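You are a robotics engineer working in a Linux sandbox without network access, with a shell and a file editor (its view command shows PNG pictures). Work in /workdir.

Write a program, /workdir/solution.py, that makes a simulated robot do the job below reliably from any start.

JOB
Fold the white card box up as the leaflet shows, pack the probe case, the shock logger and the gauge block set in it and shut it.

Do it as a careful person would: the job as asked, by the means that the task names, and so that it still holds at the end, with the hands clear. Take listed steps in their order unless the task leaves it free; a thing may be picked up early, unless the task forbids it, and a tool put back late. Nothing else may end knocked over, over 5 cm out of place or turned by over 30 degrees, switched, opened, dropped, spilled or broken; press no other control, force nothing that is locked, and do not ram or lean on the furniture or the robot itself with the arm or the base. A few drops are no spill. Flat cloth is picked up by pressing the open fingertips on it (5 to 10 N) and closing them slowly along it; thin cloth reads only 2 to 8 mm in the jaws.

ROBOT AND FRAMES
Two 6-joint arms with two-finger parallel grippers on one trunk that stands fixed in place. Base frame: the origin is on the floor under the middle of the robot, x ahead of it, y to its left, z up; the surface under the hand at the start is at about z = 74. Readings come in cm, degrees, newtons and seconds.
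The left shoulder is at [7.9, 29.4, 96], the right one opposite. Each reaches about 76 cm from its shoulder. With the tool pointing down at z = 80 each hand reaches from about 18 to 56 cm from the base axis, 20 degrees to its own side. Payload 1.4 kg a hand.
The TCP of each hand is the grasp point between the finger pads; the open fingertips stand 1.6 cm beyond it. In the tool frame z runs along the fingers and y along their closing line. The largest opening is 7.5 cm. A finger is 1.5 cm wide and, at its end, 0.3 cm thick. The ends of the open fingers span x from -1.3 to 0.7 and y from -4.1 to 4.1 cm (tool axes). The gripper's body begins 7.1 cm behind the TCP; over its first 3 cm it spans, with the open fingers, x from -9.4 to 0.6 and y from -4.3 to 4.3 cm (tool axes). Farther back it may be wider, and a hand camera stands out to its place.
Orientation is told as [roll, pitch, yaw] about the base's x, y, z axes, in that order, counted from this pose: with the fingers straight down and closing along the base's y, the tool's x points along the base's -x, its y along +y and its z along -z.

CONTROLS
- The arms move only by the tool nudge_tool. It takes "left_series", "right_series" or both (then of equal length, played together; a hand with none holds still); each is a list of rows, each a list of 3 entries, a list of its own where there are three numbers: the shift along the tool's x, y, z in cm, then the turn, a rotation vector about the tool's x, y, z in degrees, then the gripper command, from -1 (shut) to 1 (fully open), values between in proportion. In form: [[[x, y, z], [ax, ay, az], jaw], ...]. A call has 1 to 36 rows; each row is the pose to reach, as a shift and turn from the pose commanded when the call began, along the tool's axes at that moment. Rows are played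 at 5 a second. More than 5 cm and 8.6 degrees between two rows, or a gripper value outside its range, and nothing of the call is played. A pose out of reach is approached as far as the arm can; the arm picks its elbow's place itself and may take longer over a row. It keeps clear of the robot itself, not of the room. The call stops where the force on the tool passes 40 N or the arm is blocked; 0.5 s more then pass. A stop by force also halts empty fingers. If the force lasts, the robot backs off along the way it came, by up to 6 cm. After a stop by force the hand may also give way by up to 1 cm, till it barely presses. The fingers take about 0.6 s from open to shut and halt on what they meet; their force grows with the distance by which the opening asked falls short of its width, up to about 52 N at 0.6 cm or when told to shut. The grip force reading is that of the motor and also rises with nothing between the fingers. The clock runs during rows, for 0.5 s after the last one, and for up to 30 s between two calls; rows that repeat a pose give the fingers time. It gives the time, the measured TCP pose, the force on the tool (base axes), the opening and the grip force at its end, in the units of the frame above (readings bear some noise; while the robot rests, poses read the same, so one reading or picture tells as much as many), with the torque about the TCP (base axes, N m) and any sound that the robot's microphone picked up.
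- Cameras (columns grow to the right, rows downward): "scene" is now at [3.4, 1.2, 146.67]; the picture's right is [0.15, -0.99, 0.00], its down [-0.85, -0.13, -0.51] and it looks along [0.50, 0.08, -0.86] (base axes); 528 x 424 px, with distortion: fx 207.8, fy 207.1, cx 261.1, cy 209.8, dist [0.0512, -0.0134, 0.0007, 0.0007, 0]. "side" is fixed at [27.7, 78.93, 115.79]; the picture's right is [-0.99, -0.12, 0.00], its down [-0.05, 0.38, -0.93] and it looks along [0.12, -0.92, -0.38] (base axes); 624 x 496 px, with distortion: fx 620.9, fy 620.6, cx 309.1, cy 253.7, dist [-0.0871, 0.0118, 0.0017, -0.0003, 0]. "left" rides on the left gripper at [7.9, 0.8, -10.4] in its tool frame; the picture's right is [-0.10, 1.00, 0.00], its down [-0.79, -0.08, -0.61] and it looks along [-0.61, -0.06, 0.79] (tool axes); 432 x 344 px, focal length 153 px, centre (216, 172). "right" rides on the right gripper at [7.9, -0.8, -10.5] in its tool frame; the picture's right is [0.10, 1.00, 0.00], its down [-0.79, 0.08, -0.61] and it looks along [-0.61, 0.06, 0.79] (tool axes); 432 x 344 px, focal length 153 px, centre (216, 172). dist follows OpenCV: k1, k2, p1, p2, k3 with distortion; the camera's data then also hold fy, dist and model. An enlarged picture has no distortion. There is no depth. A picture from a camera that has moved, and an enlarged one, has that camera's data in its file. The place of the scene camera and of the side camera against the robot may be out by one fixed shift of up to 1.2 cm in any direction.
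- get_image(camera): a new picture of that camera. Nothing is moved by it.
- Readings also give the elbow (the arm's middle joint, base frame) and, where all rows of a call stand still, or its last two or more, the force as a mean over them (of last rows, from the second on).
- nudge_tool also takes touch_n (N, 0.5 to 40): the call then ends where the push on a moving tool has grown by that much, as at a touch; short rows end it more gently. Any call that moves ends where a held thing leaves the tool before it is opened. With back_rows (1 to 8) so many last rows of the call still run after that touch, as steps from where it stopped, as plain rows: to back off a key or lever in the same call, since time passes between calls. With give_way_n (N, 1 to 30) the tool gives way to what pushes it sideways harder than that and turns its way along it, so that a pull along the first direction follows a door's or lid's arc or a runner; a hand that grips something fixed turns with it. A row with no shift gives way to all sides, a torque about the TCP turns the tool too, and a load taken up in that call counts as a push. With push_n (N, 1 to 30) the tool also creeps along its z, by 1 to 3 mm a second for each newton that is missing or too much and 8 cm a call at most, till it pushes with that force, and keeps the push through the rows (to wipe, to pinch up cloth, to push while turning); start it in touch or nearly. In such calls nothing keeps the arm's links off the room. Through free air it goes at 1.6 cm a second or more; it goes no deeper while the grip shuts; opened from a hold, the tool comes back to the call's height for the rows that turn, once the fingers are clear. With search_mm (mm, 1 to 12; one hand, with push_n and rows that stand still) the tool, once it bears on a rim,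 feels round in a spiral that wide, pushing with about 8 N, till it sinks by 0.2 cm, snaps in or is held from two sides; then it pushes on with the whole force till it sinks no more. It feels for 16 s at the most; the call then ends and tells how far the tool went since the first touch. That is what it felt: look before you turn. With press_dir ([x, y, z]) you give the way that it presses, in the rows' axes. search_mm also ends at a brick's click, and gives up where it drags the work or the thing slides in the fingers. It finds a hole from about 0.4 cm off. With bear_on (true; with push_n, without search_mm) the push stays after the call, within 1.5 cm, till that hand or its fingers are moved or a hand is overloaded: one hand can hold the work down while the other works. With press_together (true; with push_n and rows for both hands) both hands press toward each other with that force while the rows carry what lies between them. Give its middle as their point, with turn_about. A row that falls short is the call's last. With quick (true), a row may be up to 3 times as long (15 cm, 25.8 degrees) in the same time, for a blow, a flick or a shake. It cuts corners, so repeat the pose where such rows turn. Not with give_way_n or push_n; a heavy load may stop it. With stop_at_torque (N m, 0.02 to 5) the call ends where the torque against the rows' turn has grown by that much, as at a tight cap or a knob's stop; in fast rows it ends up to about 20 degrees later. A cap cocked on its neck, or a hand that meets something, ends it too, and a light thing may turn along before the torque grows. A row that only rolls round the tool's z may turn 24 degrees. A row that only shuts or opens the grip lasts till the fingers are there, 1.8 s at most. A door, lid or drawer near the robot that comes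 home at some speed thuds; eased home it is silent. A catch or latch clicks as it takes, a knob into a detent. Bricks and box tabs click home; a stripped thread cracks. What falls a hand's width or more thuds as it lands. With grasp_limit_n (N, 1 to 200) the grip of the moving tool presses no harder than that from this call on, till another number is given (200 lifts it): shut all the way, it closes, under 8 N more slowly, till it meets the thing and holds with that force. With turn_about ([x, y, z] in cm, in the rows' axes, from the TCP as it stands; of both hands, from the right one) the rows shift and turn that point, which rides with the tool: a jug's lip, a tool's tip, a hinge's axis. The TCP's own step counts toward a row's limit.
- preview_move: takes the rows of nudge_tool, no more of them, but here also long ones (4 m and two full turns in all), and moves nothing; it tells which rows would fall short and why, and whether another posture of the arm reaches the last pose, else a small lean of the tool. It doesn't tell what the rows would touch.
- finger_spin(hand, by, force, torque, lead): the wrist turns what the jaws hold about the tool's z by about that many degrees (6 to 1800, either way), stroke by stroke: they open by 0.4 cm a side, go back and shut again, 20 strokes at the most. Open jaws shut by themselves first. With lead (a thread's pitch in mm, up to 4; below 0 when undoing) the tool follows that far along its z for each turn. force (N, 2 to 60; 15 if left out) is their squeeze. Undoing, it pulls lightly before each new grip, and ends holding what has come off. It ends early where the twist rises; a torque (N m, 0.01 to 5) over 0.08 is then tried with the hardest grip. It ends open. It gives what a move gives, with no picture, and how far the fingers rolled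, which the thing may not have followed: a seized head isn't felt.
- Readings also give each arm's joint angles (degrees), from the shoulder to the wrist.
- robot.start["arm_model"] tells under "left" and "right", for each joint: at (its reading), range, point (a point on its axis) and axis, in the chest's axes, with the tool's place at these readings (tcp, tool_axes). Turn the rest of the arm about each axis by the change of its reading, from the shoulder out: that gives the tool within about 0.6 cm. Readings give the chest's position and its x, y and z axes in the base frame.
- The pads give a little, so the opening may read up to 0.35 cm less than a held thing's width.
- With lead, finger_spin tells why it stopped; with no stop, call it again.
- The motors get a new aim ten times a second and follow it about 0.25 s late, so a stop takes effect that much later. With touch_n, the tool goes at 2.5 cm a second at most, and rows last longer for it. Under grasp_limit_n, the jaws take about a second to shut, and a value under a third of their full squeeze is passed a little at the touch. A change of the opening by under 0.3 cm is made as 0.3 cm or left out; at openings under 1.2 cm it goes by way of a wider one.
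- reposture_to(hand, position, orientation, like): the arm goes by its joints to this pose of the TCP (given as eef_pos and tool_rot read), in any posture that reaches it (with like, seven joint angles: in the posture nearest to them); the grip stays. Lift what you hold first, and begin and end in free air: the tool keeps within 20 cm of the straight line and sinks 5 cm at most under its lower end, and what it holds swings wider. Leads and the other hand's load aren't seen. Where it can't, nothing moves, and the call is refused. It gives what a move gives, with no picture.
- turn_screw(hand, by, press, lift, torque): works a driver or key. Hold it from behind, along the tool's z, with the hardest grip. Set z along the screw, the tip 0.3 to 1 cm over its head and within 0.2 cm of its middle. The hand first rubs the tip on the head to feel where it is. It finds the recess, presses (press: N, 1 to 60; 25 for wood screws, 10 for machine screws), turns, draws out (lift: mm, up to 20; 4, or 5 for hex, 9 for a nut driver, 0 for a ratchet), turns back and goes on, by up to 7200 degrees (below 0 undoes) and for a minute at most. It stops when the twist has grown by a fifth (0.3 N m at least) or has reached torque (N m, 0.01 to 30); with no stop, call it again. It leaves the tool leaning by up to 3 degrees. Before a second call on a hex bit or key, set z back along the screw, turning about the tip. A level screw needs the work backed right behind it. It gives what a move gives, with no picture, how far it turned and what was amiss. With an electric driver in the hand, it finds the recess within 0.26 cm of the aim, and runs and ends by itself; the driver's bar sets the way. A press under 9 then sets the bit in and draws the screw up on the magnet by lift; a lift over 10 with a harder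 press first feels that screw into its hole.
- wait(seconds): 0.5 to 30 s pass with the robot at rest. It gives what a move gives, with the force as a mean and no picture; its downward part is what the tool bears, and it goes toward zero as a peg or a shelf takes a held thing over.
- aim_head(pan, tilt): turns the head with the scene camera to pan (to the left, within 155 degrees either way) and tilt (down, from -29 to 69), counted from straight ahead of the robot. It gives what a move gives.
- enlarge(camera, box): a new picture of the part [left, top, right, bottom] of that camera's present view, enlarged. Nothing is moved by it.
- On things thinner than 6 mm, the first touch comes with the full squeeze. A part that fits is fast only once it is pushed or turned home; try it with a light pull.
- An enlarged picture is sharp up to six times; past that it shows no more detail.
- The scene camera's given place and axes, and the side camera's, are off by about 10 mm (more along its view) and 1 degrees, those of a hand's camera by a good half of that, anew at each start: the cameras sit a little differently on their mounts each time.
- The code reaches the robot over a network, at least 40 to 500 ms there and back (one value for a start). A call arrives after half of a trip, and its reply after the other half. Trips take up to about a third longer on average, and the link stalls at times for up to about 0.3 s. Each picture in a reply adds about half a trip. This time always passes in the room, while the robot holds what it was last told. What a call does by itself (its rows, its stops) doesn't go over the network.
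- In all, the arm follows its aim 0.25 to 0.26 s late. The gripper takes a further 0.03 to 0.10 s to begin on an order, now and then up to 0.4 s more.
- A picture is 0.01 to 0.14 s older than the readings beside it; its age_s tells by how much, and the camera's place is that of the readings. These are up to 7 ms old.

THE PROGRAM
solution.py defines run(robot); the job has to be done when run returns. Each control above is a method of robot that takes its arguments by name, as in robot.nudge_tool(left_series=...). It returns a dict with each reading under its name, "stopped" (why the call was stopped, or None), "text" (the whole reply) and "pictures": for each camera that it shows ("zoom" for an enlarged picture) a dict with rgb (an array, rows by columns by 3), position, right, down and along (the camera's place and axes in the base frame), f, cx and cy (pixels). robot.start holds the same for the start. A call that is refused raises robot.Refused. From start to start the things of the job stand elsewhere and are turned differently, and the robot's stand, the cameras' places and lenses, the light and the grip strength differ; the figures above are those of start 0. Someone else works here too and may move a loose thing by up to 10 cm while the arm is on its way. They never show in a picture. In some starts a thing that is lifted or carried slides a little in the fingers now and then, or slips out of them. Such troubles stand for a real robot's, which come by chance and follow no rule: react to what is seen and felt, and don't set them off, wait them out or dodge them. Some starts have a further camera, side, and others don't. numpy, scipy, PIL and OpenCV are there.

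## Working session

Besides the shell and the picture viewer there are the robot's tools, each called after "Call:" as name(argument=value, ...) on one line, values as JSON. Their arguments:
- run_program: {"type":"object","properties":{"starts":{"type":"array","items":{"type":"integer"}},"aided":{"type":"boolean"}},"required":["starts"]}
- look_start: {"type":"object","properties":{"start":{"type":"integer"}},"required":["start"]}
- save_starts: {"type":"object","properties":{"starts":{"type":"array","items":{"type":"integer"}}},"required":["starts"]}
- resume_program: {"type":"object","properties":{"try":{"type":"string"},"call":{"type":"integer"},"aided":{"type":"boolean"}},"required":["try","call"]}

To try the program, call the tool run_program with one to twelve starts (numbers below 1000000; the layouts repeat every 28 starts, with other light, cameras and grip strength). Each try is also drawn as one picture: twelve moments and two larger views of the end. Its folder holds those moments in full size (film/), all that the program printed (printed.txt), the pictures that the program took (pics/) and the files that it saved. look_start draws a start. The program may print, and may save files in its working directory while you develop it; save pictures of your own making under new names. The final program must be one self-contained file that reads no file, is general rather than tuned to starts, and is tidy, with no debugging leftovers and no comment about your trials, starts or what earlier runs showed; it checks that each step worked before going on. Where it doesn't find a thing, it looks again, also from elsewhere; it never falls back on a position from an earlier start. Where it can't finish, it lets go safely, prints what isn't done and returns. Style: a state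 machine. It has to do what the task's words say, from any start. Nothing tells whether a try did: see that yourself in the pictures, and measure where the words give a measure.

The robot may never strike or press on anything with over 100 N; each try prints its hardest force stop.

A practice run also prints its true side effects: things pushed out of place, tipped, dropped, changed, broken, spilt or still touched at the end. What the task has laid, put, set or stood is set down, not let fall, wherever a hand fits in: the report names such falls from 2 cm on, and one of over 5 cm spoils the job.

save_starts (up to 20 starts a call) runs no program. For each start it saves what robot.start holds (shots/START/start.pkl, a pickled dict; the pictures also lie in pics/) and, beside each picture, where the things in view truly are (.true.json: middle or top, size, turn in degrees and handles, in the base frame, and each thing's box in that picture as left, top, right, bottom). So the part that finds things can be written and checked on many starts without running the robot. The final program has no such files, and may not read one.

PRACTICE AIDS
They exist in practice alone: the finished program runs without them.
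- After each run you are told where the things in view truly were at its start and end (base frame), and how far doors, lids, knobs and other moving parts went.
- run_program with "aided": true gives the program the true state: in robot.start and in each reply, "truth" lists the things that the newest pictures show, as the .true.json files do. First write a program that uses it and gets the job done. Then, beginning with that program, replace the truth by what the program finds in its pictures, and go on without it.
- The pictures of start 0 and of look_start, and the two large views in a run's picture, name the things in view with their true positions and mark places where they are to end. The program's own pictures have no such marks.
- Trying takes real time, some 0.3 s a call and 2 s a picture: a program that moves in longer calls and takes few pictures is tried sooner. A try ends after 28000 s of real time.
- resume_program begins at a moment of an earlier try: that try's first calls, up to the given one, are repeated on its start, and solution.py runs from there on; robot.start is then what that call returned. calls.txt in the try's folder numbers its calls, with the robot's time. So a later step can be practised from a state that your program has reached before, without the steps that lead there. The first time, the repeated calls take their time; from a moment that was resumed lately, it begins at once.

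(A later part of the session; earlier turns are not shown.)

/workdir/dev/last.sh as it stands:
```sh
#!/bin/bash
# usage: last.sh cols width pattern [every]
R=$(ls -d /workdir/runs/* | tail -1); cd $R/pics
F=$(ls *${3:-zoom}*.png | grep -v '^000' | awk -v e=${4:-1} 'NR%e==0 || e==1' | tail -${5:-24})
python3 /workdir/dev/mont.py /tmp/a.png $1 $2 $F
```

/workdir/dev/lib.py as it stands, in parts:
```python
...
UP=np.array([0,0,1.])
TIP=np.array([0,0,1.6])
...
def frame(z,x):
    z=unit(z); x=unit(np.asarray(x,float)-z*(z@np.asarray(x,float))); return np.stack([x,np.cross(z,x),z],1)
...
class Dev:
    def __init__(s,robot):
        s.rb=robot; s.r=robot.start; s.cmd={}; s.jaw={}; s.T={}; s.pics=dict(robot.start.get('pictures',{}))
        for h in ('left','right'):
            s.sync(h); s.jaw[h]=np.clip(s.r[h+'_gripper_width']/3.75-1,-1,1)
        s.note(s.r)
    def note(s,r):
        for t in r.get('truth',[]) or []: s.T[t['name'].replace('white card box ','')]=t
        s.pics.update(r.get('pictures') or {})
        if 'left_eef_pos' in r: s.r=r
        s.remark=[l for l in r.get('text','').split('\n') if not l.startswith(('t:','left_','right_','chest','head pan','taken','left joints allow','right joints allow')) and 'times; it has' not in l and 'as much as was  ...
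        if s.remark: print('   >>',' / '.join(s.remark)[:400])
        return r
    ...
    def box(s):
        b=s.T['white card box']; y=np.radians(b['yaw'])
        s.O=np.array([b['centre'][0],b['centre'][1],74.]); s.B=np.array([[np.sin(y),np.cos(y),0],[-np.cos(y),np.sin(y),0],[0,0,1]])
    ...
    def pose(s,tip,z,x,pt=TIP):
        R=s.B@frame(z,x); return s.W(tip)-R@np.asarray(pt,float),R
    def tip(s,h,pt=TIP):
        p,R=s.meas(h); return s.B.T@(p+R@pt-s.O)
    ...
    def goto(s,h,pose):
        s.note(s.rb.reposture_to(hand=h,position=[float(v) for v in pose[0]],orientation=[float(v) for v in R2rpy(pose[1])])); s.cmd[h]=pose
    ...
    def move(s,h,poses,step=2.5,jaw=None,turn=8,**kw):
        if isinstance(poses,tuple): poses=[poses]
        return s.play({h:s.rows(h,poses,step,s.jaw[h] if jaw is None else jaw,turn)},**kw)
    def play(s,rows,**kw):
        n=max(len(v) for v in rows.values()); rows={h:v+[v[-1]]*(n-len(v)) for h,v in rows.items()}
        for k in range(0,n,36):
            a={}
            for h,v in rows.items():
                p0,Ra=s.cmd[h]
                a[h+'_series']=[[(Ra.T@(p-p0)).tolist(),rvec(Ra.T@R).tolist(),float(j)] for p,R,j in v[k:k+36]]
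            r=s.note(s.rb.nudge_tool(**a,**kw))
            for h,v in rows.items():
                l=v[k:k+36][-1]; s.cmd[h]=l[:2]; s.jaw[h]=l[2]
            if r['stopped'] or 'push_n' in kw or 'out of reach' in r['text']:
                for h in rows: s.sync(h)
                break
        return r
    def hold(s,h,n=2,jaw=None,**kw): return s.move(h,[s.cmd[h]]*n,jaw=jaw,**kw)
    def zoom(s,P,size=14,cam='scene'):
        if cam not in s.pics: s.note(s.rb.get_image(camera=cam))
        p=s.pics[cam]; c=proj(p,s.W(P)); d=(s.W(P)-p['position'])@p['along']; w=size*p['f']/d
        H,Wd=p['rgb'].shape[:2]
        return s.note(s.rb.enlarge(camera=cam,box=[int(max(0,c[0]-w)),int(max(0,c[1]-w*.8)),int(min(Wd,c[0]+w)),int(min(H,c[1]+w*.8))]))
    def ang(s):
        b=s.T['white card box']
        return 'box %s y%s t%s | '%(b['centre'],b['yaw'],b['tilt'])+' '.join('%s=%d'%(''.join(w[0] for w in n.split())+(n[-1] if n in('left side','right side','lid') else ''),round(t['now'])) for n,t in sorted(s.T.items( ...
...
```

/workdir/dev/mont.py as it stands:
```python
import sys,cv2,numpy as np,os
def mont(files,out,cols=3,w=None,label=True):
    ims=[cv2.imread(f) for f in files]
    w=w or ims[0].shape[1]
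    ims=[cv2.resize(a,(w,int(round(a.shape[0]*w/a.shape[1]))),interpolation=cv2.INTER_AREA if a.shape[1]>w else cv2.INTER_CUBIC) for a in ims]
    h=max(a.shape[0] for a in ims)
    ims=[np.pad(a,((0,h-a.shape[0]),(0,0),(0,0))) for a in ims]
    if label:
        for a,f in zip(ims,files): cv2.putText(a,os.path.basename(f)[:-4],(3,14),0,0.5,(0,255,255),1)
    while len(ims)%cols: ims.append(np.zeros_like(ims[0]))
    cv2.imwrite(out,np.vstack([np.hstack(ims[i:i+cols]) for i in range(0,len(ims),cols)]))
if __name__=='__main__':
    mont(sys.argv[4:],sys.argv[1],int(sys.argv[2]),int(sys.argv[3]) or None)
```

Call:
resume_program(try="011_start0", call=20, aided=true)

```text
start 0: the program ran to its end; ended at 148 s after 50 calls; force stops 0; side effects: cal box is still touched; picture: runs/014_start0/film.png
truly, at the start (base frame, cm): white card box middle [39.1, -13.5, 74.1], turned 180.0 degrees; probe case middle [40.9, 23.1, 75.4], turned -91.0 degrees; white card box inside top [39.1, -13.7, 74.3], turned 180.0 degrees; shock logger middle [33.2, 22.9, 75.4], turned -84.0 degrees; gauge block set middle [48.6, 23.4, 75.3], turned -86.0 degrees; white card box right front ear middle [27.6, -2.6, 74.1], turned to -0.0 degrees (shut 90.0, open 0.0); white card box right side middle [27.5, -13.4, 74.1], turned to 0.0 degrees (shut 90.0, open 0.0); white card box front wall middle [39.2, -2.9, 74.1], turned to -0.0 degrees (shut 90.0, open 0.0); white card box wall top middle [39.2, -0.1, 74.1], turned to -0.0 degrees (shut 90.0, open 0.0); goods tray middle [40.9, 23.1, 74.5], turned -88.0 degrees; white card box inner wall middle [39.2, 2.7, 74.1], turned to 0.0 degrees (shut 90.0, open 0.0); white card box right back ear middle [27.4, -24.0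, 74.1], turned to 0.0 degrees (shut 90.0, open 0.0); white card box back wall middle [39.0, -24.1, 74.1], turned to -0.0 degrees (shut 90.0, open 0.0); white card box left front ear middle [50.8, -2.8, 74.1], turned to -0.0 degrees (shut 90.0, open 0.0); white card box left side middle [50.7, -13.6, 74.1], turned to 0.0 degrees (shut 90.0, open 0.0); white card box right lid wing middle [28.3, -34.4, 74.1], turned to 0.0 degrees (shut 90.0, open 0.0)
truly, at the end (base frame, cm): white card box middle [40.2, -15.2, 74.1], turned 179.0 degrees; probe case middle [40.9, 23.1, 75.4], turned -91.0 degrees; white card box inside top [40.2, -15.4, 74.3], turned 179.0 degrees; shock logger middle [33.2, 22.9, 75.4], turned -84.0 degrees; gauge block set middle [48.6, 23.4, 75.3], turned -86.0 degrees; white card box front wall middle [40.3, -4.6, 74.2], turned to 0.3 degrees (shut 90.0, open 0.0); white card box right side middle [28.6, -15.1, 74.8], turned to 14.5 degrees (shut 90.0, open 0.0); white card box right back ear middle [28.5, -25.7, 74.8], turned to 0.1 degrees (shut 90.0, open 0.0); white card box wall top middle [40.3, -1.8, 74.2], turned to -0.1 degrees (shut 90.0, open 0.0); white card box left front ear middle [51.9, -4.6, 74.2], turned to 0.2 degrees (shut 90.0, open 0.0); white card box inner wall middle [40.3, 0.9, 74.2], turned to -0.0 degrees (shut 90.0, open 0.0); white card box left side middle [51.8, -15.4, 74.2], turned to 0.0 degrees (shut 90.0, open 0.0); white card box right front ear middle [28.8, -4.3, 74.8], turned to -0.0 degrees (shut 90.0, open 0.0); white card box back wall middle [40.0, -25.8, 74.1], turned to 0.0 degrees (shut 90.0, open 0.0); white card box right lid wing middle [29.3, -36.1, 74.2], turned to 0.0 degrees (shut 90.0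, open 0.0); white card box left back ear middle [51.6, -25.9, 74.2], turned to 0.2 degrees (shut 90.0, open 0.0)
truly, parts that move: white card box right front ear turns from 90 (shut) to 0 (open) degrees: -0 at the start, -0 to -0 on the way, -0 at the end; white card box right side turns from 90 (shut) to 0 (open) degrees: 0 at the start, 0 to 15.5 on the way, 14.5 at the end; white card box front wall turns from 90 (shut) to 0 (open) degrees: -0 at the start, -0 to 0.4 on the way, 0.3 at the end; white card box wall top turns from 90 (shut) to 0 (open) degrees: -0 at the start, -0.1 to -0 on the way, -0.1 at the end; white card box inner wall turns from 90 (shut) to 0 (open) degrees: 0 at the start, 0 to 0 on the way, -0 at the end; white card box right back ear turns from 90 (shut) to 0 (open) degrees: 0 at the start, 0 to 0.1 on the way, 0.1 at the end; white card box back wall turns from 90 (shut) to 0 (open) degrees: -0 at the start, -0 to -0 on the way, 0 at the end; white card box left front ear turns from 90 (shut) to 0 (open) degrees: -0 at the start, -0 to 0.3 on the way, 0.2 at the end
under [-6.25 13.59  0.39] F [-0.3  3.6  0.3] box [39.8, -14.7, 74.1] y179.0 t0 | rse=9
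at60 [-6.1  11.61  3.38] F [ 0.2  0.1 -0.6] box [39.9, -14.8, 74.1] y179.0 t0 | rse=16
free [-6.1  15.89  0.76] F [-0.2 -0.   1.4] box [39.9, -14.9, 74.1] y179.0 t0 | rse=12
at90 [-6.03  9.63  4.34] F [ 0.2  1.  -0.1] box [40.0, -15.0, 74.1] y179.0 t0 | rse=15
free [-6.12 15.85  0.81] F [ 0.1 -0.6  2.4] box [40.0, -15.0, 74.1] y179.0 t0 | rse=14
at110 [-6.11  8.36  4.34] F [-0.3  0.5  0.2] box [40.1, -15.1, 74.1] y180.0 t0 | rse=15
free [-6.01 12.77  1.97] F [-0.5 -0.7  0.6] box [40.1, -15.1, 74.1] y180.0 t0 | rse=15
at130 [-6.17  7.19  3.84] F [-0.2  0.9 -0. ] box [40.1, -15.1, 74.1] y180.0 t0 | rse=15
free [-6.06 12.62  2.28] F [0.2 0.4 0.3] box [40.1, -15.1, 74.1] y179.0 t0 | rse=14
at150 [-6.27  6.1   2.88] F [-0.1  0.9  0.2] box [40.1, -15.1, 74.1] y179.0 t0 | rse=14
free [-6.   12.42  2.54] F [-0.4 -0.3  0.6] box [40.1, -15.1, 74.1] y179.0 t0 | rse=14
at165 [-6.22  5.59  2.04] F [-0.4  0.6  0.3] box [40.1, -15.1, 74.1] y179.0 t0 | rse=14
free [-5.94 12.29  2.78] F [ 0.5 -0.2  1. ] box [40.1, -15.2, 74.1] y179.0 t0 | rse=14
wait [-6.   12.38  2.76] F [-0.1 -0.3  0.5] box [40.2, -15.2, 74.1] y179.0 t0 | rse=14
```

```bash
cd /workdir; dev/last.sh 5 300 zoom 1 14
```

```text
(no output)
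```

View /tmp/a.png

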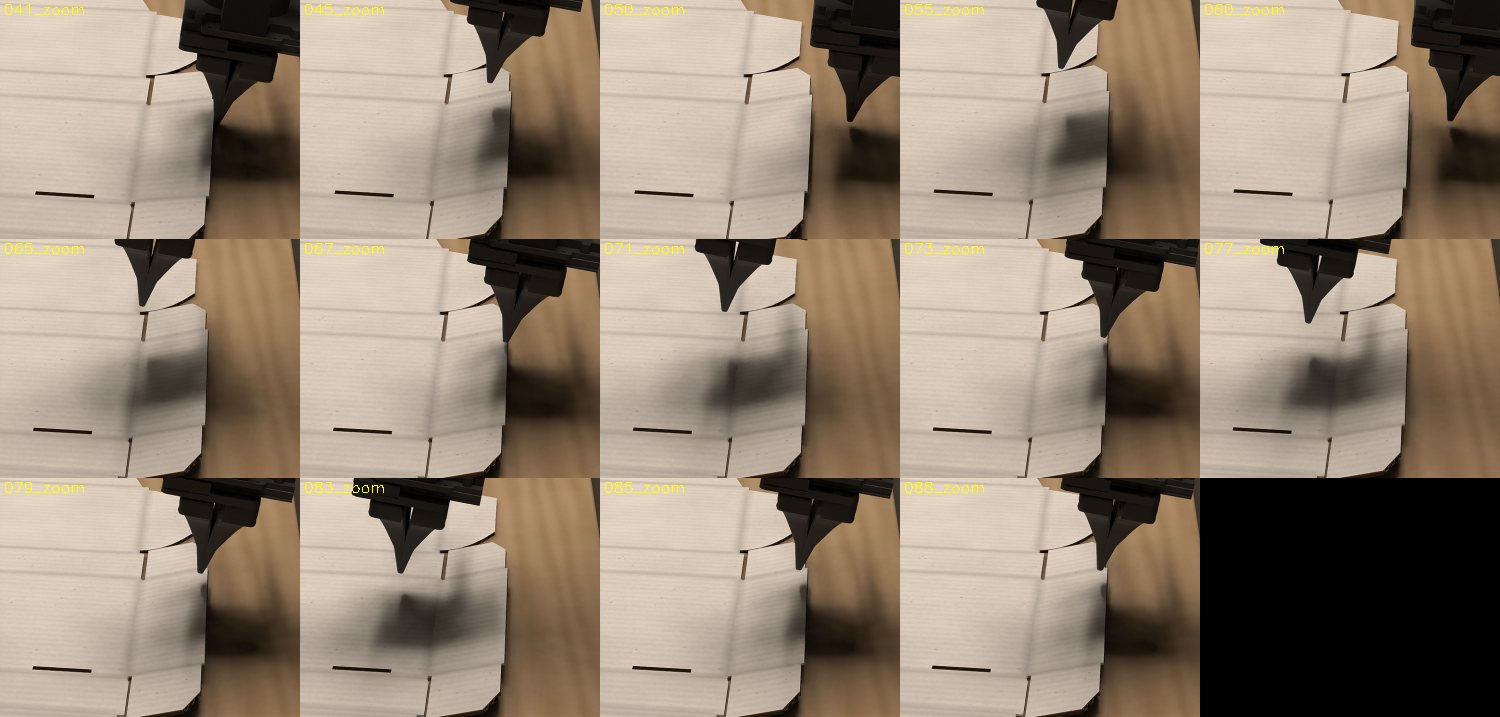

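```bash
cd /workdir; cat > /tmp/e.py <<'E'
def run(robot):
    d=Dev(robot); d.note(robot.get_image(camera='scene')); d.note(robot.get_image(camera='side')); d.box()
    def P(y,z,phi,pt):
        a=np.radians(phi); return d.pose([-2,y,z],[0,np.sin(a),-np.cos(a)],[-1,0,0],pt)
    sg=np.sign(frame([0,0,-1],[-1,0,0])[1,1])
    def st(tag):
        w=d.r['right_gripper_width']/2
        d.zoom([-2,9,3],9,'side')
        print(tag,'in',d.tip('right',[0,-sg*w,1.6])[1:],'out',d.tip('right',[0,sg*w,1.6])[1:],'w',2*w,'g',d.r['right_finger_force'],'F',np.round(d.B.T@d.r.get('right_mean force',d.r['right_wrist_force']),0),d.ang()[4:])
    def Q(w,phi,z=-2.2,y=7.0):
        return P(y,z,phi,[0,-sg*w/2,1.6])+(w/3.75-1,)
    d.move('right',Q(7.5,0,2)); d.move('right',Q(7.5,0),step=0.7)
    d.hold('right',grasp_limit_n=18)
    for ws in ([(6.2,0),(6,10),(5.5,20),(5,25)],[(7.5,25),(7.5,0)],[(5.5,0),(5,10),(4.5,20),(3.5,20),(2.5,15)],[(7.5,10)],[(4,10),(2,10),(1.5,20),(1.5,35)],[(5,20),(7.5,10)],[(4,10),(2,10),(1.5,20),(1.2,45)],[(5,20),(7.5,10)]):
        d.move('right',[Q(*w) for w in ws],step=0.3,turn=4); d.hold('right'); st(str(ws[-1]))
    d.note(robot.wait(seconds=20)); st('wait')
E
cat dev/lib.py /tmp/e.py > solution.py
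```

```text
(no output)
```

Call:
resume_program(try="011_start0", call=20, aided=true)

```text
start 0: the program ran to its end; ended at 115 s after 31 calls; force stops 0; side effects: cal box is still touched; cal box right side is still touched; picture: runs/015_start0/film.png
truly, at the start (base frame, cm): white card box middle [39.1, -13.5, 74.1], turned 180.0 degrees; probe case middle [40.9, 23.1, 75.4], turned -91.0 degrees; white card box inside top [39.1, -13.7, 74.3], turned 180.0 degrees; shock logger middle [33.2, 22.9, 75.4], turned -84.0 degrees; gauge block set middle [48.6, 23.4, 75.3], turned -86.0 degrees; white card box right front ear middle [27.6, -2.6, 74.1], turned to -0.0 degrees (shut 90.0, open 0.0); white card box right side middle [27.5, -13.4, 74.1], turned to 0.0 degrees (shut 90.0, open 0.0); white card box front wall middle [39.2, -2.9, 74.1], turned to -0.0 degrees (shut 90.0, open 0.0); white card box wall top middle [39.2, -0.1, 74.1], turned to -0.0 degrees (shut 90.0, open 0.0); goods tray middle [40.9, 23.1, 74.5], turned -88.0 degrees; white card box inner wall middle [39.2, 2.7, 74.1], turned to 0.0 degrees (shut 90.0, open 0.0); white card box right back ear middle [27.4, -24.0, 74.1], turned to 0.0 degrees (shut 90.0, open 0.0); white card box back wall middle [39.0, -24.1, 74.1], turned to -0.0 degrees (shut 90.0, open 0.0); white card box left front ear middle [50.8, -2.8, 74.1], turned to -0.0 degrees (shut 90.0, open 0.0); white card box left side middle [50.7, -13.6, 74.1], turned to 0.0 degrees (shut 90.0, open 0.0); white card box right lid wing middle [28.3, -34.4, 74.1], turned to 0.0 degrees (shut 90.0, open 0.0)
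truly, at the end (base frame, cm): white card box middle [40.4, -13.8, 74.1], turned 178.0 degrees; probe case middle [40.9, 23.1, 75.4], turned -91.0 degrees; white card box inside top [40.4, -13.9, 74.3], turned 178.0 degrees; shock logger middle [33.2, 22.9, 75.4], turned -84.0 degrees; gauge block set middle [48.6, 23.4, 75.3], turned -86.0 degrees; white card box right side middle [29.0, -13.5, 75.2], turned to 24.5 degrees (shut 90.0, open 0.0); white card box right back ear middle [28.7, -24.0, 75.2], turned to 0.1 degrees (shut 90.0, open 0.0); white card box right front ear middle [29.3, -2.7, 75.2], turned to -0.0 degrees (shut 90.0, open 0.0); white card box back wall middle [40.1, -24.4, 74.1], turned to 0.1 degrees (shut 90.0, open 0.0); white card box front wall middle [40.6, -3.1, 74.2], turned to 0.4 degrees (shut 90.0, open 0.0); white card box right lid wing middle [29.2, -34.5, 74.2], turned to 0.0 degrees (shut 90.0, open 0.0); white card box wall top middle [40.7, -0.3, 74.2], turned to -0.1 degrees (shut 90.0, open 0.0); white card box inner wall middle [40.8, 2.4, 74.2], turned to -0.0 degrees (shut 90.0, open 0.0); white card box lid middle [39.8, -34.5, 74.2], turned to -0.1 degrees (shut 90.0, open 0.0); white card box left side middle [52.0, -14.1, 74.2], turned to 0.1 degrees (shut 90.0, open 0.0); goods tray middle [40.9, 23.1, 74.5], turned -88.0 degrees
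truly, parts that move: white card box right front ear turns from 90 (shut) to 0 (open) degrees: -0 at the start, -0 to -0 on the way, -0 at the end; white card box right side turns from 90 (shut) to 0 (open) degrees: 0 at the start, 0 to 55.5 on the way, 24.5 at the end; white card box front wall turns from 90 (shut) to 0 (open) degrees: -0 at the start, -0 to 0.4 on the way, 0.4 at the end; white card box wall top turns from 90 (shut) to 0 (open) degrees: -0 at the start, -0.1 to -0 on the way, -0.1 at the end; white card box inner wall turns from 90 (shut) to 0 (open) degrees: 0 at the start, 0 to 0 on the way, -0 at the end; white card box right back ear turns from 90 (shut) to 0 (open) degrees: 0 at the start, 0 to 0.1 on the way, 0.1 at the end; white card box back wall turns from 90 (shut) to 0 (open) degrees: -0 at the start, -0 to 0.2 on the way, 0.1 at the end; white card box left front ear turns from 90 (shut) to 0 (open) degrees: -0 at the start, -0 to -0 on the way, -0 at the end
(5, 25) in [7.94 0.51] out [12.31  2.77] w 4.92 g 0.1 F [ 2.  1. 12.] [40.1, -13.7, 74.1] y179.0 t0 | rse=16
(7.5, 0) in [7.77 0.34] out [15.19  0.5 ] w 7.42 g 0.2 F [ 2.  7. 23.] [40.1, -13.7, 74.1] y179.0 t0 | rse=16
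(2.5, 15) in [8.12 0.47] out [12.4  2. ] w 4.55 g 14.9 F [ 2.  2. 16.] [40.2, -13.7, 74.1] y179.0 t0 | rse=26
(7.5, 10) in [8.05 0.37] out [15.29  1.96] w 7.42 g 0.0 F [ 2.  3. 19.] [40.2, -13.7, 74.1] y179.0 t0 | rse=15
(1.5, 35) in [8.15 0.75] out [11.49  3.63] w 4.42 g 14.8 F [ 1.  1. 12.] [40.2, -13.7, 74.1] y179.0 t0 | rse=43
(7.5, 10) in [8.05 0.39] out [15.27  1.99] w 7.4 g 0.2 F [ 2.  3. 19.] [40.2, -13.7, 74.1] y179.0 t0 | rse=18
(1.2, 45) in [8.12 0.97] out [10.82  4.31] w 4.3 g 15.7 F [-3.  9. 15.] [40.2, -13.7, 74.1] y179.0 t0 | rse=56
(7.5, 10) in [7.96 0.39] out [15.22  1.96] w 7.42 g 0.0 F [ 2.  3. 19.] [40.3, -13.7, 74.1] y178.0 t0 | rse=24
wait in [7.91 0.39] out [15.19  1.95] w 7.45 g 0.2 F [ 2.  2. 18.] [40.4, -13.8, 74.1] y178.0 t0 | rse=24
```

```bash
cd /workdir; dev/last.sh 5 300 zoom 1 9
```

```text
(no output)
```

View /tmp/a.png

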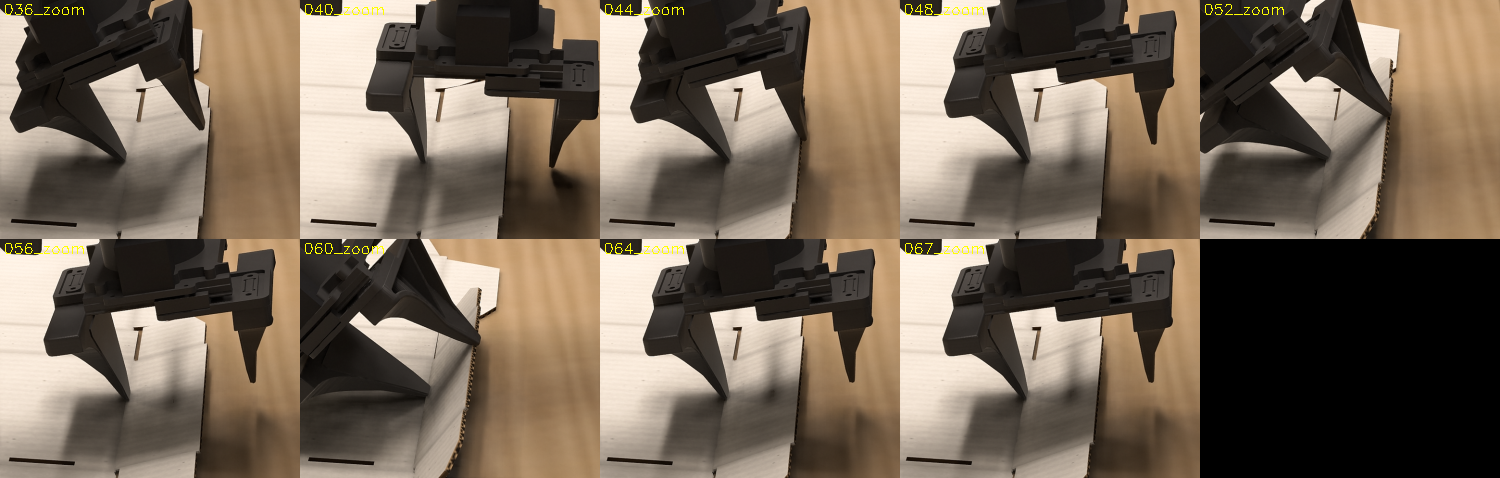

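```bash
cd /workdir; cat > /tmp/e.py <<'E'
def run(robot):
    d=Dev(robot); d.note(robot.get_image(camera='scene')); d.note(robot.get_image(camera='side')); d.box()
    Z=[-0.6,0.1,-0.8]; X=[1,0,0]
    sg=np.sign(frame([0,0,-1],[-1,0,0])[1,1])
    def P(y,z,tilt):
        a=np.radians(tilt); return d.pose([-6,y,z],[0,-np.sin(a),-np.cos(a)],[-1,0,0],[0,0,1.6])
    p,R=d.cmd['right']; d.move('right',[(p+UP*6,R),P(15,6,10)]); d.hold('right',jaw=-1,grasp_limit_n=200)
    d.goto('left',d.pose([6,-3,5],Z,X)); d.hold('left',jaw=-1)
    r=d.move('left',d.pose([6,-3,1.5],Z,X),step=1)
    d.hold('left',n=8,push_n=14,bear_on=True,press_dir=(d.cmd['left'][1].T@-UP).tolist())
    def st(tag):
        d.zoom([-2,9,2],10,'side')
        print(tag,d.tip('right'),'F',np.round(d.B.T@d.r.get('right_mean force',d.r['right_wrist_force']),1),d.ang())
    d.zoom([0,0,0]); d.box()
    d.move('right',[P(14.3,2,22),P(14.3,0.4,22)]); d.move('right',P(12.6,0.4,22),step=0.5); st('under')
    def arc(th,r=3.3):
        t=np.radians(th); return P(9.15+r*np.cos(t)+0.4*np.sin(t)-0.6,0.15+r*np.sin(t)-0.4*np.cos(t),np.interp(th,[30,90,130],[25,25,0]))
    last=15
    for top in (70,90,110,130,150,170):
        d.move('right',[arc(t,3.3 if t<90 else min(4.2,3.3+(t-90)*0.02)) for t in np.arange(last,top+1,5)],step=1); d.hold('right'); st('at%d'%top)
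        back=max(10,top*0.3-5)
        d.move('right',[arc(t,4.2 if t>100 else 3.5) for t in np.arange(top,back-1,-10)]+[arc(back,4)],step=1); last=back; 
        st('free')
    d.note(robot.wait(seconds=20)); st('wait')
E
cat dev/lib.py /tmp/e.py > solution.py
```

```text
(no output)
```

Call:
resume_program(try="015_start0", call=51, aided=true)

```text
start 0: the program ran to its end; ended at 213 s after 44 calls; force stops 1, the hardest at 40 N; side effects: cal box is still touched; picture: runs/016_start0/film.png
truly, at the start (base frame, cm): white card box middle [39.1, -13.5, 74.1], turned 180.0 degrees; probe case middle [40.9, 23.1, 75.4], turned -91.0 degrees; white card box inside top [39.1, -13.7, 74.3], turned 180.0 degrees; shock logger middle [33.2, 22.9, 75.4], turned -84.0 degrees; gauge block set middle [48.6, 23.4, 75.3], turned -86.0 degrees; white card box right front ear middle [27.6, -2.6, 74.1], turned to -0.0 degrees (shut 90.0, open 0.0); white card box right side middle [27.5, -13.4, 74.1], turned to 0.0 degrees (shut 90.0, open 0.0); white card box front wall middle [39.2, -2.9, 74.1], turned to -0.0 degrees (shut 90.0, open 0.0); white card box wall top middle [39.2, -0.1, 74.1], turned to -0.0 degrees (shut 90.0, open 0.0); goods tray middle [40.9, 23.1, 74.5], turned -88.0 degrees; white card box inner wall middle [39.2, 2.7, 74.1], turned to 0.0 degrees (shut 90.0, open 0.0); white card box right back ear middle [27.4, -24.0, 74.1], turned to 0.0 degrees (shut 90.0, open 0.0); white card box back wall middle [39.0, -24.1, 74.1], turned to -0.0 degrees (shut 90.0, open 0.0); white card box left front ear middle [50.8, -2.8, 74.1], turned to -0.0 degrees (shut 90.0, open 0.0); white card box left side middle [50.7, -13.6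, 74.1], turned to 0.0 degrees (shut 90.0, open 0.0); white card box right lid wing middle [28.3, -34.4, 74.1], turned to 0.0 degrees (shut 90.0, open 0.0)
truly, at the end (base frame, cm): white card box middle [43.2, -14.4, 74.1], turned 178.0 degrees; probe case middle [40.9, 23.1, 75.4], turned -91.0 degrees; white card box inside top [43.2, -14.6, 74.3], turned 178.0 degrees; shock logger middle [33.2, 22.9, 75.4], turned -84.0 degrees; gauge block set middle [48.6, 23.4, 75.3], turned -86.0 degrees; white card box front wall middle [43.6, -3.8, 74.2], turned to 0.3 degrees (shut 90.0, open 0.0); white card box wall top middle [43.7, -1.0, 74.2], turned to -0.1 degrees (shut 90.0, open 0.0); white card box right back ear middle [31.5, -24.6, 75.2], turned to 0.1 degrees (shut 90.0, open 0.0); white card box right side middle [31.9, -14.0, 75.2], turned to 25.9 degrees (shut 90.0, open 0.0); white card box inner wall middle [43.8, 1.7, 74.2], turned to -0.0 degrees (shut 90.0, open 0.0); white card box left front ear middle [55.2, -4.1, 74.2], turned to 0.2 degrees (shut 90.0, open 0.0); white card box right front ear middle [32.3, -3.3, 75.2], turned to -0.0 degrees (shut 90.0, open 0.0); white card box left side middle [54.8, -14.9, 74.2], turned to 0.1 degrees (shut 90.0, open 0.0); white card box right lid wing middle [31.9, -35.1, 74.2], turned to 0.0 degrees (shut 90.0, open 0.0); white card box back wall middle [42.9, -25.1, 74.1], turned to 0.0 degrees (shut 90.0, open 0.0); white card box left back ear middle [54.4, -25.4, 74.2], turned to 0.3 degrees (shut 90.0, open 0.0)
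truly, parts that move: white card box right front ear turns from 90 (shut) to 0 (open) degrees: -0 at the start, -0 to -0 on the way, -0 at the end; white card box right side turns from 90 (shut) to 0 (open) degrees: 0 at the start, 0 to 55.5 on the way, 25.9 at the end; white card box front wall turns from 90 (shut) to 0 (open) degrees: -0 at the start, -0 to 0.4 on the way, 0.3 at the end; white card box wall top turns from 90 (shut) to 0 (open) degrees: -0 at the start, -0.1 to -0 on the way, -0.1 at the end; white card box inner wall turns from 90 (shut) to 0 (open) degrees: 0 at the start, 0 to 0 on the way, -0 at the end; white card box right back ear turns from 90 (shut) to 0 (open) degrees: 0 at the start, 0 to 0.1 on the way, 0.1 at the end; white card box back wall turns from 90 (shut) to 0 (open) degrees: -0 at the start, -0 to 0.2 on the way, 0 at the end; white card box left front ear turns from 90 (shut) to 0 (open) degrees: -0 at the start, -0 to 0.3 on the way, 0.2 at the end
   >> stops so far: 1, the hardest at 40 N / stopped in row 3 (right hand): the force on the tool passed its limit at 40 N (the readings are from after the stop); the commanded pose is now the measured one
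   >> stops so far: 1, the hardest at 40 N
under [-6.06 12.99  0.26] F [-0.8  2.   0.4] box [41.2, -14.3, 74.1] y178.0 t0 | rse=26
   >> stops so far: 1, the hardest at 40 N
   >> stops so far: 1, the hardest at 40 N
at70 [-6.16 10.37  2.73] F [ 0.   0.5 -0.6] box [43.1, -14.4, 74.2] y178.0 t0 | rse=26
   >> stops so far: 1, the hardest at 40 N
free [-6.05 12.66  0.65] F [-0.4  0.8  0. ] box [43.1, -14.4, 74.2] y178.0 t0 | rse=26
   >> stops so far: 1, the hardest at 40 N
   >> stops so far: 1, the hardest at 40 N
at90 [-6.08  9.43  3.16] F [-0.4  1.1  0.2] box [43.2, -14.4, 74.2] y178.0 t0 | rse=26
   >> stops so far: 1, the hardest at 40 N
free [-5.98 12.59  1.12] F [-0.7 -0.5  2. ] box [43.2, -14.4, 74.2] y178.0 t0 | rse=26
   >> stops so far: 1, the hardest at 40 N
   >> stops so far: 1, the hardest at 40 N
at110 [-6.13  8.15  3.55] F [0.  0.9 0. ] box [43.2, -14.4, 74.2] y178.0 t0 | rse=26
   >> stops so far: 1, the hardest at 40 N
free [-6.11 12.48  1.39] F [ 0.4 -1.6 -1.1] box [43.2, -14.4, 74.2] y178.0 t0 | rse=26
   >> stops so far: 1, the hardest at 40 N
   >> stops so far: 1, the hardest at 40 N
at130 [-6.05  6.65  3.39] F [-0.4  0.8  0.2] box [43.2, -14.4, 74.2] y178.0 t0 | rse=26
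   >> stops so far: 1, the hardest at 40 N
free [-6.06 12.29  1.75] F [-0.1 -1.4 -1.3] box [43.2, -14.4, 74.2] y178.0 t0 | rse=26
   >> stops so far: 1, the hardest at 40 N
   >> stops so far: 1, the hardest at 40 N
at150 [-6.05  5.46  2.5 ] F [0.1 0.7 0.5] box [43.2, -14.4, 74.2] y178.0 t0 | rse=26
   >> stops so far: 1, the hardest at 40 N
free [-6.04 12.03  2.07] F [ 0.3 -1.4 -0.6] box [43.2, -14.4, 74.2] y178.0 t0 | rse=26
   >> stops so far: 1, the hardest at 40 N
   >> stops so far: 1, the hardest at 40 N
at170 [-6.1   4.82  1.03] F [0.  0.9 0.1] box [43.2, -14.4, 74.2] y178.0 t0 | rse=26
   >> stops so far: 1, the hardest at 40 N
free [-5.97 11.76  2.45] F [-0.1 -0.9 -1. ] box [43.2, -14.4, 74.1] y178.0 t0 | rse=26
   >> stops so far: 1, the hardest at 40 N
wait [-6.   11.78  2.45] F [ 0.1 -0.6 -0.6] box [43.2, -14.4, 74.1] y178.0 t0 | rse=26
```

```bash
cd /workdir; dev/last.sh 5 300 zoom 1 14
```

```text
(no output)
```

View /tmp/a.png

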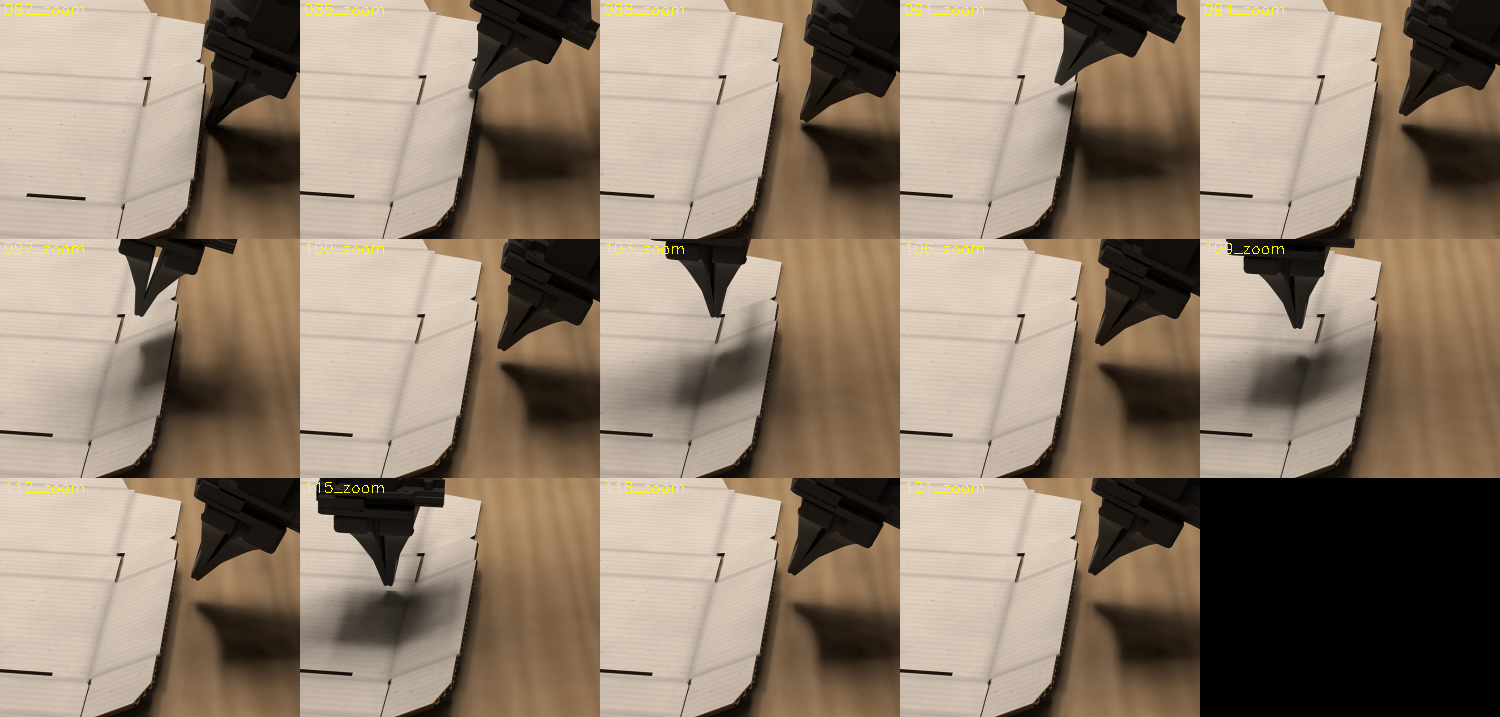

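```bash
cd /workdir
python3 - <<'E'
s=open('dev/lib.py').read()
s=s.replace("'taken',","'taken','stops so far',")
s=s.replace("""            if r['stopped'] or 'push_n'""","""            s.raw.append(({k:v for k,v in r.items() if k!='pictures'},dict(s.cmd)))
            import pickle; pickle.dump(s.raw,open('raw.pkl','wb'))
            if r['stopped'] or 'push_n'""").replace("s.rb=robot;","s.rb=robot; s.raw=[];")
open('dev/lib.py','w').write(s)
E
cat > /tmp/e.py <<'E'
def run(robot):
    d=Dev(robot); d.box()
    def P(y,z,phi,pt):
        a=np.radians(phi); return d.pose([-2,y,z],[0,np.sin(a),-np.cos(a)],[-1,0,0],pt)
    sg=np.sign(frame([0,0,-1],[-1,0,0])[1,1])
    def st(tag):
        w=d.r['right_gripper_width']/2
        d.zoom([-2,9,3],9,'side')
        print('%.0f'%d.r['t'],tag,'in',d.tip('right',[0,-sg*w,1.6])[1:],'out',d.tip('right',[0,sg*w,1.6])[1:],'w',2*w,'g',d.r['right_finger_force'],'F',np.round(d.B.T@d.r.get('right_mean force',d.r['right_wrist_force']),0),d.ang()[4:])
    L=4.9
    d.goto('right',P(11,4,0,TIP))
    for dd,top in ((2.0,25),(2.3,40),(2.6,40),(2.8,35),(2.8,35)):
        d.box(); th=np.radians(d.T['right side']['now'])
        def Q(w,phi,z=-2.3,jaw=None,dy=0): return P(9.15-dd+dy,z+0.3*np.sin(np.radians(phi)),phi,[0,-sg*w/2,1.6])+(w/3.75-1 if jaw is None else jaw,)
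        d.move('right',[Q(7.5,0,1.2)]); d.move('right',[Q(7.5,0,0.3),Q(7.5,0,dy=0.5)],step=0.7)
        h=L*np.sin(th)-0.15
        def wf(phi):
            a=np.radians(phi); s=min(0.95,(h+dd*np.sin(a)+0.15)/L); return L*np.sqrt(1-s*s)+dd*np.cos(a)
        d.move('right',[Q(w,0,jaw=-1,dy=0.5) for w in np.linspace(7.5,wf(0),4)[1:]],grasp_limit_n=18)
        d.move('right',[Q(wf(f),f,jaw=-1,dy=0.5) for f in np.arange(5,top+1,5)]); d.hold('right'); st('top')
        d.move('right',[Q(w,top,dy=0.5) for w in np.linspace(d.r['right_gripper_width'],7.5,4)[1:]]+[Q(7.5,0,dy=0.5),Q(7.5,0,1.2)]); st('free')
    d.note(robot.wait(seconds=20)); st('wait')
E
cat dev/lib.py /tmp/e.py > solution.py
```

```text
(no output)
```

Call:
run_program(starts=[0], aided=true)

```text
start 0: the program ran to its end; ended at 99 s after 43 calls; force stops 0; side effects: none; picture: runs/017_start0/film.png
truly, at the start (base frame, cm): white card box middle [39.1, -13.5, 74.1], turned 180.0 degrees; probe case middle [40.9, 23.1, 75.4], turned -91.0 degrees; white card box inside top [39.1, -13.7, 74.3], turned 180.0 degrees; shock logger middle [33.2, 22.9, 75.4], turned -84.0 degrees; gauge block set middle [48.6, 23.4, 75.3], turned -86.0 degrees; white card box right front ear middle [27.6, -2.6, 74.1], turned to -0.0 degrees (shut 90.0, open 0.0); white card box right side middle [27.5, -13.4, 74.1], turned to 0.0 degrees (shut 90.0, open 0.0); white card box front wall middle [39.2, -2.9, 74.1], turned to -0.0 degrees (shut 90.0, open 0.0); white card box wall top middle [39.2, -0.1, 74.1], turned to -0.0 degrees (shut 90.0, open 0.0); goods tray middle [40.9, 23.1, 74.5], turned -88.0 degrees; white card box inner wall middle [39.2, 2.7, 74.1], turned to 0.0 degrees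 (shut 90.0, open 0.0); white card box right back ear middle [27.4, -24.0, 74.1], turned to 0.0 degrees (shut 90.0, open 0.0); white card box back wall middle [39.0, -24.1, 74.1], turned to -0.0 degrees (shut 90.0, open 0.0); white card box left front ear middle [50.8, -2.8, 74.1], turned to -0.0 degrees (shut 90.0, open 0.0); white card box left side middle [50.7, -13.6, 74.1], turned to 0.0 degrees (shut 90.0, open 0.0); white card box right lid wing middle [28.3, -34.4, 74.1], turned to 0.0 degrees (shut 90.0, open 0.0)
truly, at the end (base frame, cm): white card box middle [40.5, -14.6, 74.1], turned 179.0 degrees; probe case middle [40.9, 23.1, 75.4], turned -91.0 degrees; white card box inside top [40.5, -14.7, 74.3], turned 179.0 degrees; shock logger middle [33.2, 22.9, 75.4], turned -84.0 degrees; gauge block set middle [48.6, 23.4, 75.3], turned -86.0 degrees; white card box right side middle [30.5, -14.4, 76.5], turned to 70.7 degrees (shut 90.0, open 0.0); white card box right back ear middle [30.4, -25.0, 76.5], turned to 0.1 degrees (shut 90.0, open 0.0); white card box right front ear middle [30.7, -3.7, 76.5], turned to -0.0 degrees (shut 90.0, open 0.0); white card box back wall middle [40.3, -25.2, 74.2], turned to 0.0 degrees (shut 90.0, open 0.0); white card box front wall middle [40.6, -3.9, 74.2], turned to 0.1 degrees (shut 90.0, open 0.0); white card box wall top middle [40.7, -1.1, 74.2], turned to -0.0 degrees (shut 90.0, open 0.0); white card box right lid wing middle [29.6, -35.5, 74.2], turned to 0.1 degrees (shut 90.0, open 0.0); white card box inner wall middle [40.7, 1.6, 74.2], turned to -0.0 degrees (shut 90.0, open 0.0); white card box lid middle [40.2, -35.3, 74.2], turned to -0.0 degrees (shut 90.0, open 0.0); white card box left side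 middle [52.1, -14.7, 74.2], turned to 0.4 degrees (shut 90.0, open 0.0); white card box left back ear middle [51.9, -25.3, 74.2], turned to 0.1 degrees (shut 90.0, open 0.0)
truly, parts that move: white card box right front ear turns from 90 (shut) to 0 (open) degrees: -0 at the start, -0 to -0 on the way, -0 at the end; white card box right side turns from 90 (shut) to 0 (open) degrees: 0 at the start, 0 to 124.1 on the way, 70.7 at the end; white card box front wall turns from 90 (shut) to 0 (open) degrees: -0 at the start, -0 to 0.2 on the way, 0.1 at the end; white card box wall top turns from 90 (shut) to 0 (open) degrees: -0 at the start, -0 to -0 on the way, -0 at the end; white card box inner wall turns from 90 (shut) to 0 (open) degrees: 0 at the start, 0 to 0 on the way, -0 at the end; white card box right back ear turns from 90 (shut) to 0 (open) degrees: 0 at the start, 0 to 0.1 on the way, 0.1 at the end; white card box back wall turns from 90 (shut) to 0 (open) degrees: -0 at the start, -0 to 0.1 on the way, 0 at the end; white card box left front ear turns from 90 (shut) to 0 (open) degrees: -0 at the start, -0 to -0 on the way, -0 at the end
10 top in [8.87 0.62] out [10.24  1.2 ] w 1.48 g 0.1 F [ 1. -2. 11.] [38.2, -13.4, 74.1] y180.0 t0 | rse=6
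14 free in [8.07 0.97] out [15.57  1.19] w 7.5 g 0.0 F [ 1. -1. -2.] [38.5, -13.5, 74.2] y-180.0 t0 | rse=6
27 top in [8.66 0.84] out [10.32  2.24] w 2.17 g 0.0 F [ 1. -2.  7.] [38.0, -13.6, 74.1] y-179.0 t0 | rse=19
31 free in [7.68 0.88] out [15.17  1.13] w 7.5 g 0.1 F [ 0.  1. -1.] [38.2, -13.8, 74.1] y-179.0 t0 | rse=19
44 top in [8.58 1.16] out [11.52  3.87] w 4.0 g 14.0 F [ 2. -2.  9.] [39.1, -14.0, 74.1] y-180.0 t0 | rse=56
48 free in [7.13 0.89] out [14.59  1.07] w 7.47 g 0.1 F [-0.  1. -1.] [39.3, -14.0, 74.1] y-180.0 t0 | rse=32
61 top in [8.8 0.8] out [9.01 0.94] w 0.25 g 17.7 F [1. 0. 7.] [39.3, -14.2, 74.1] y179.0 t0 | rse=124
64 free in [7.2  0.92] out [14.69  1.17] w 7.5 g 0.0 F [ 0. -1. -1.] [39.7, -14.3, 74.1] y180.0 t0 | rse=67
74 top in [8.27 0.9 ] out [8.47 1.04] w 0.25 g 17.4 F [-0. -0.  8.] [40.2, -14.5, 74.1] y179.0 t0 | rse=124
77 free in [6.97 0.93] out [14.42  1.13] w 7.45 g 0.1 F [ 1. -0. -2.] [40.5, -14.6, 74.1] y179.0 t0 | rse=71
99 wait in [6.72 1.04] out [14.17  1.16] w 7.45 g 0.0 F [ 0. -0. -0.] [40.5, -14.6, 74.1] y179.0 t0 | rse=71
```

```bash
cd /workdir; dev/last.sh 6 270 zoom 1 12
```

```text
(no output)
```

View /tmp/a.png

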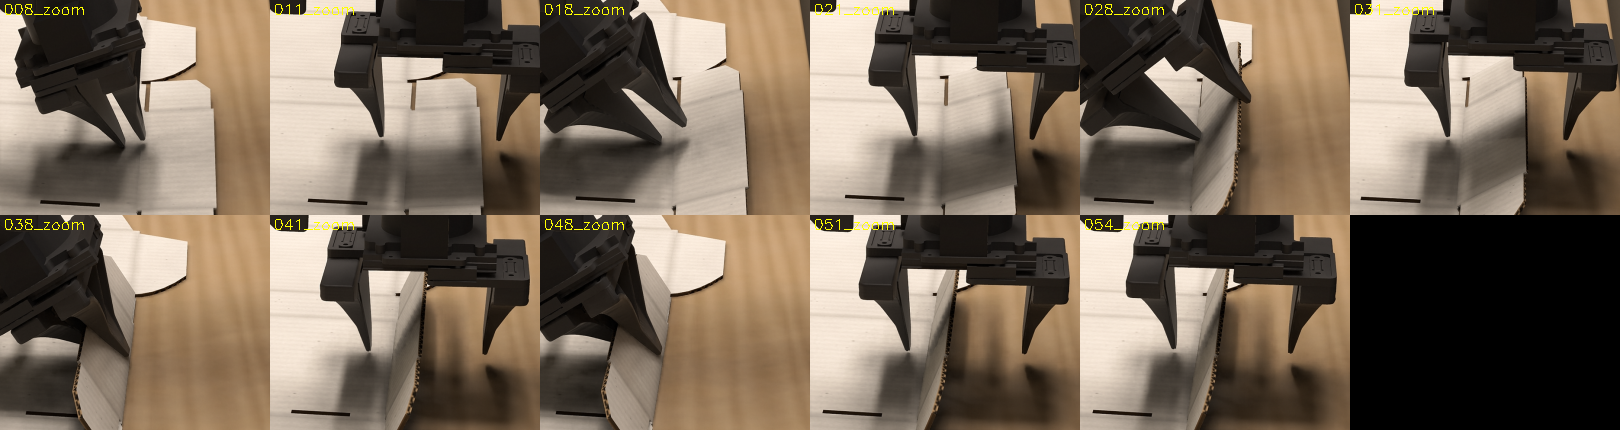

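```bash
cd /workdir
ls runs/017_start0; cat > /tmp/e.py <<'E'
def run(robot):
    d=Dev(robot); d.note(robot.get_image(camera='scene')); d.note(robot.get_image(camera='side')); d.box()
    def P(y,z,phi,pt):
        a=np.radians(phi); return d.pose([-2,y,z],[0,np.sin(a),-np.cos(a)],[-1,0,0],pt)
    sg=np.sign(frame([0,0,-1],[-1,0,0])[1,1])
    def st(tag):
        w=d.r['right_gripper_width']/2
        d.zoom([-2,9,3],9,'side')
        print('%.0f'%d.r['t'],tag,'in',d.tip('right',[0,-sg*w,1.6])[1:],'out',d.tip('right',[0,sg*w,1.6])[1:],'w',2*w,'g',d.r['right_finger_force'],'F',np.round(d.B.T@d.r.get('right_mean force',d.r['right_wrist_force']),0),d.ang()[4:])
    dd=5.2
    def Q(w,phi,z=-1.5,jaw=None,dy=0,dd=dd): return P(9.15-dd+dy,z+0.3*np.sin(np.radians(phi)),phi,[0,-sg*w/2,1.6])+(w/3.75-1 if jaw is None else jaw,)
    first=True
    for wend,wait in ((4.5,0),(4.5,10),(4.5,30),(3,0),(1.5,0),(1.5,10),(1.5,30)):
        d.box()
        if first: d.move('right',[Q(7.5,0,1.2,dd=3.5),Q(7.5,15,1.2,dd=4.5)]); first=False
        d.move('right',[Q(7.5,22,1.0),Q(7.5,22,0.3),Q(7.5,22)],step=0.7)
        d.move('right',[Q(w,22) for w in np.linspace(7.5,wend,8)[1:]],grasp_limit_n=18)
        if wait: d.note(robot.wait(seconds=wait))
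        st('top %s'%wait)
        d.move('right',[Q(w,22) for w in np.linspace(wend,7.5,6)[1:]]+[Q(7.5,22,1.0),Q(7.5,15,1.2,dd=4)]); st('free')
    d.note(robot.wait(seconds=30)); st('wait')
    d.note(robot.wait(seconds=30)); st('wait')
    # bend back
    d.box()
    for y in (12,14):
        d.move('right',[Q(7.5,0,6,dd=3.5),Q(7.5,0,1.5,dd=3.5)])
        d.move('right',[Q(7.5,0,1.5,dd=1.5),Q(7.5,0,1.2,dd=9.15-y+1),Q(7.5,0,0.6,dd=9.15-y+1)],step=0.5); st('back')
        d.move('right',[Q(7.5,0,7,dd=1.5)],step=1); st('free'); d.box()
E
cat dev/lib.py /tmp/e.py > solution.py
```

```text
calls.txt
film
film.png
pics
printed.txt
raw.pkl
solution.py
```

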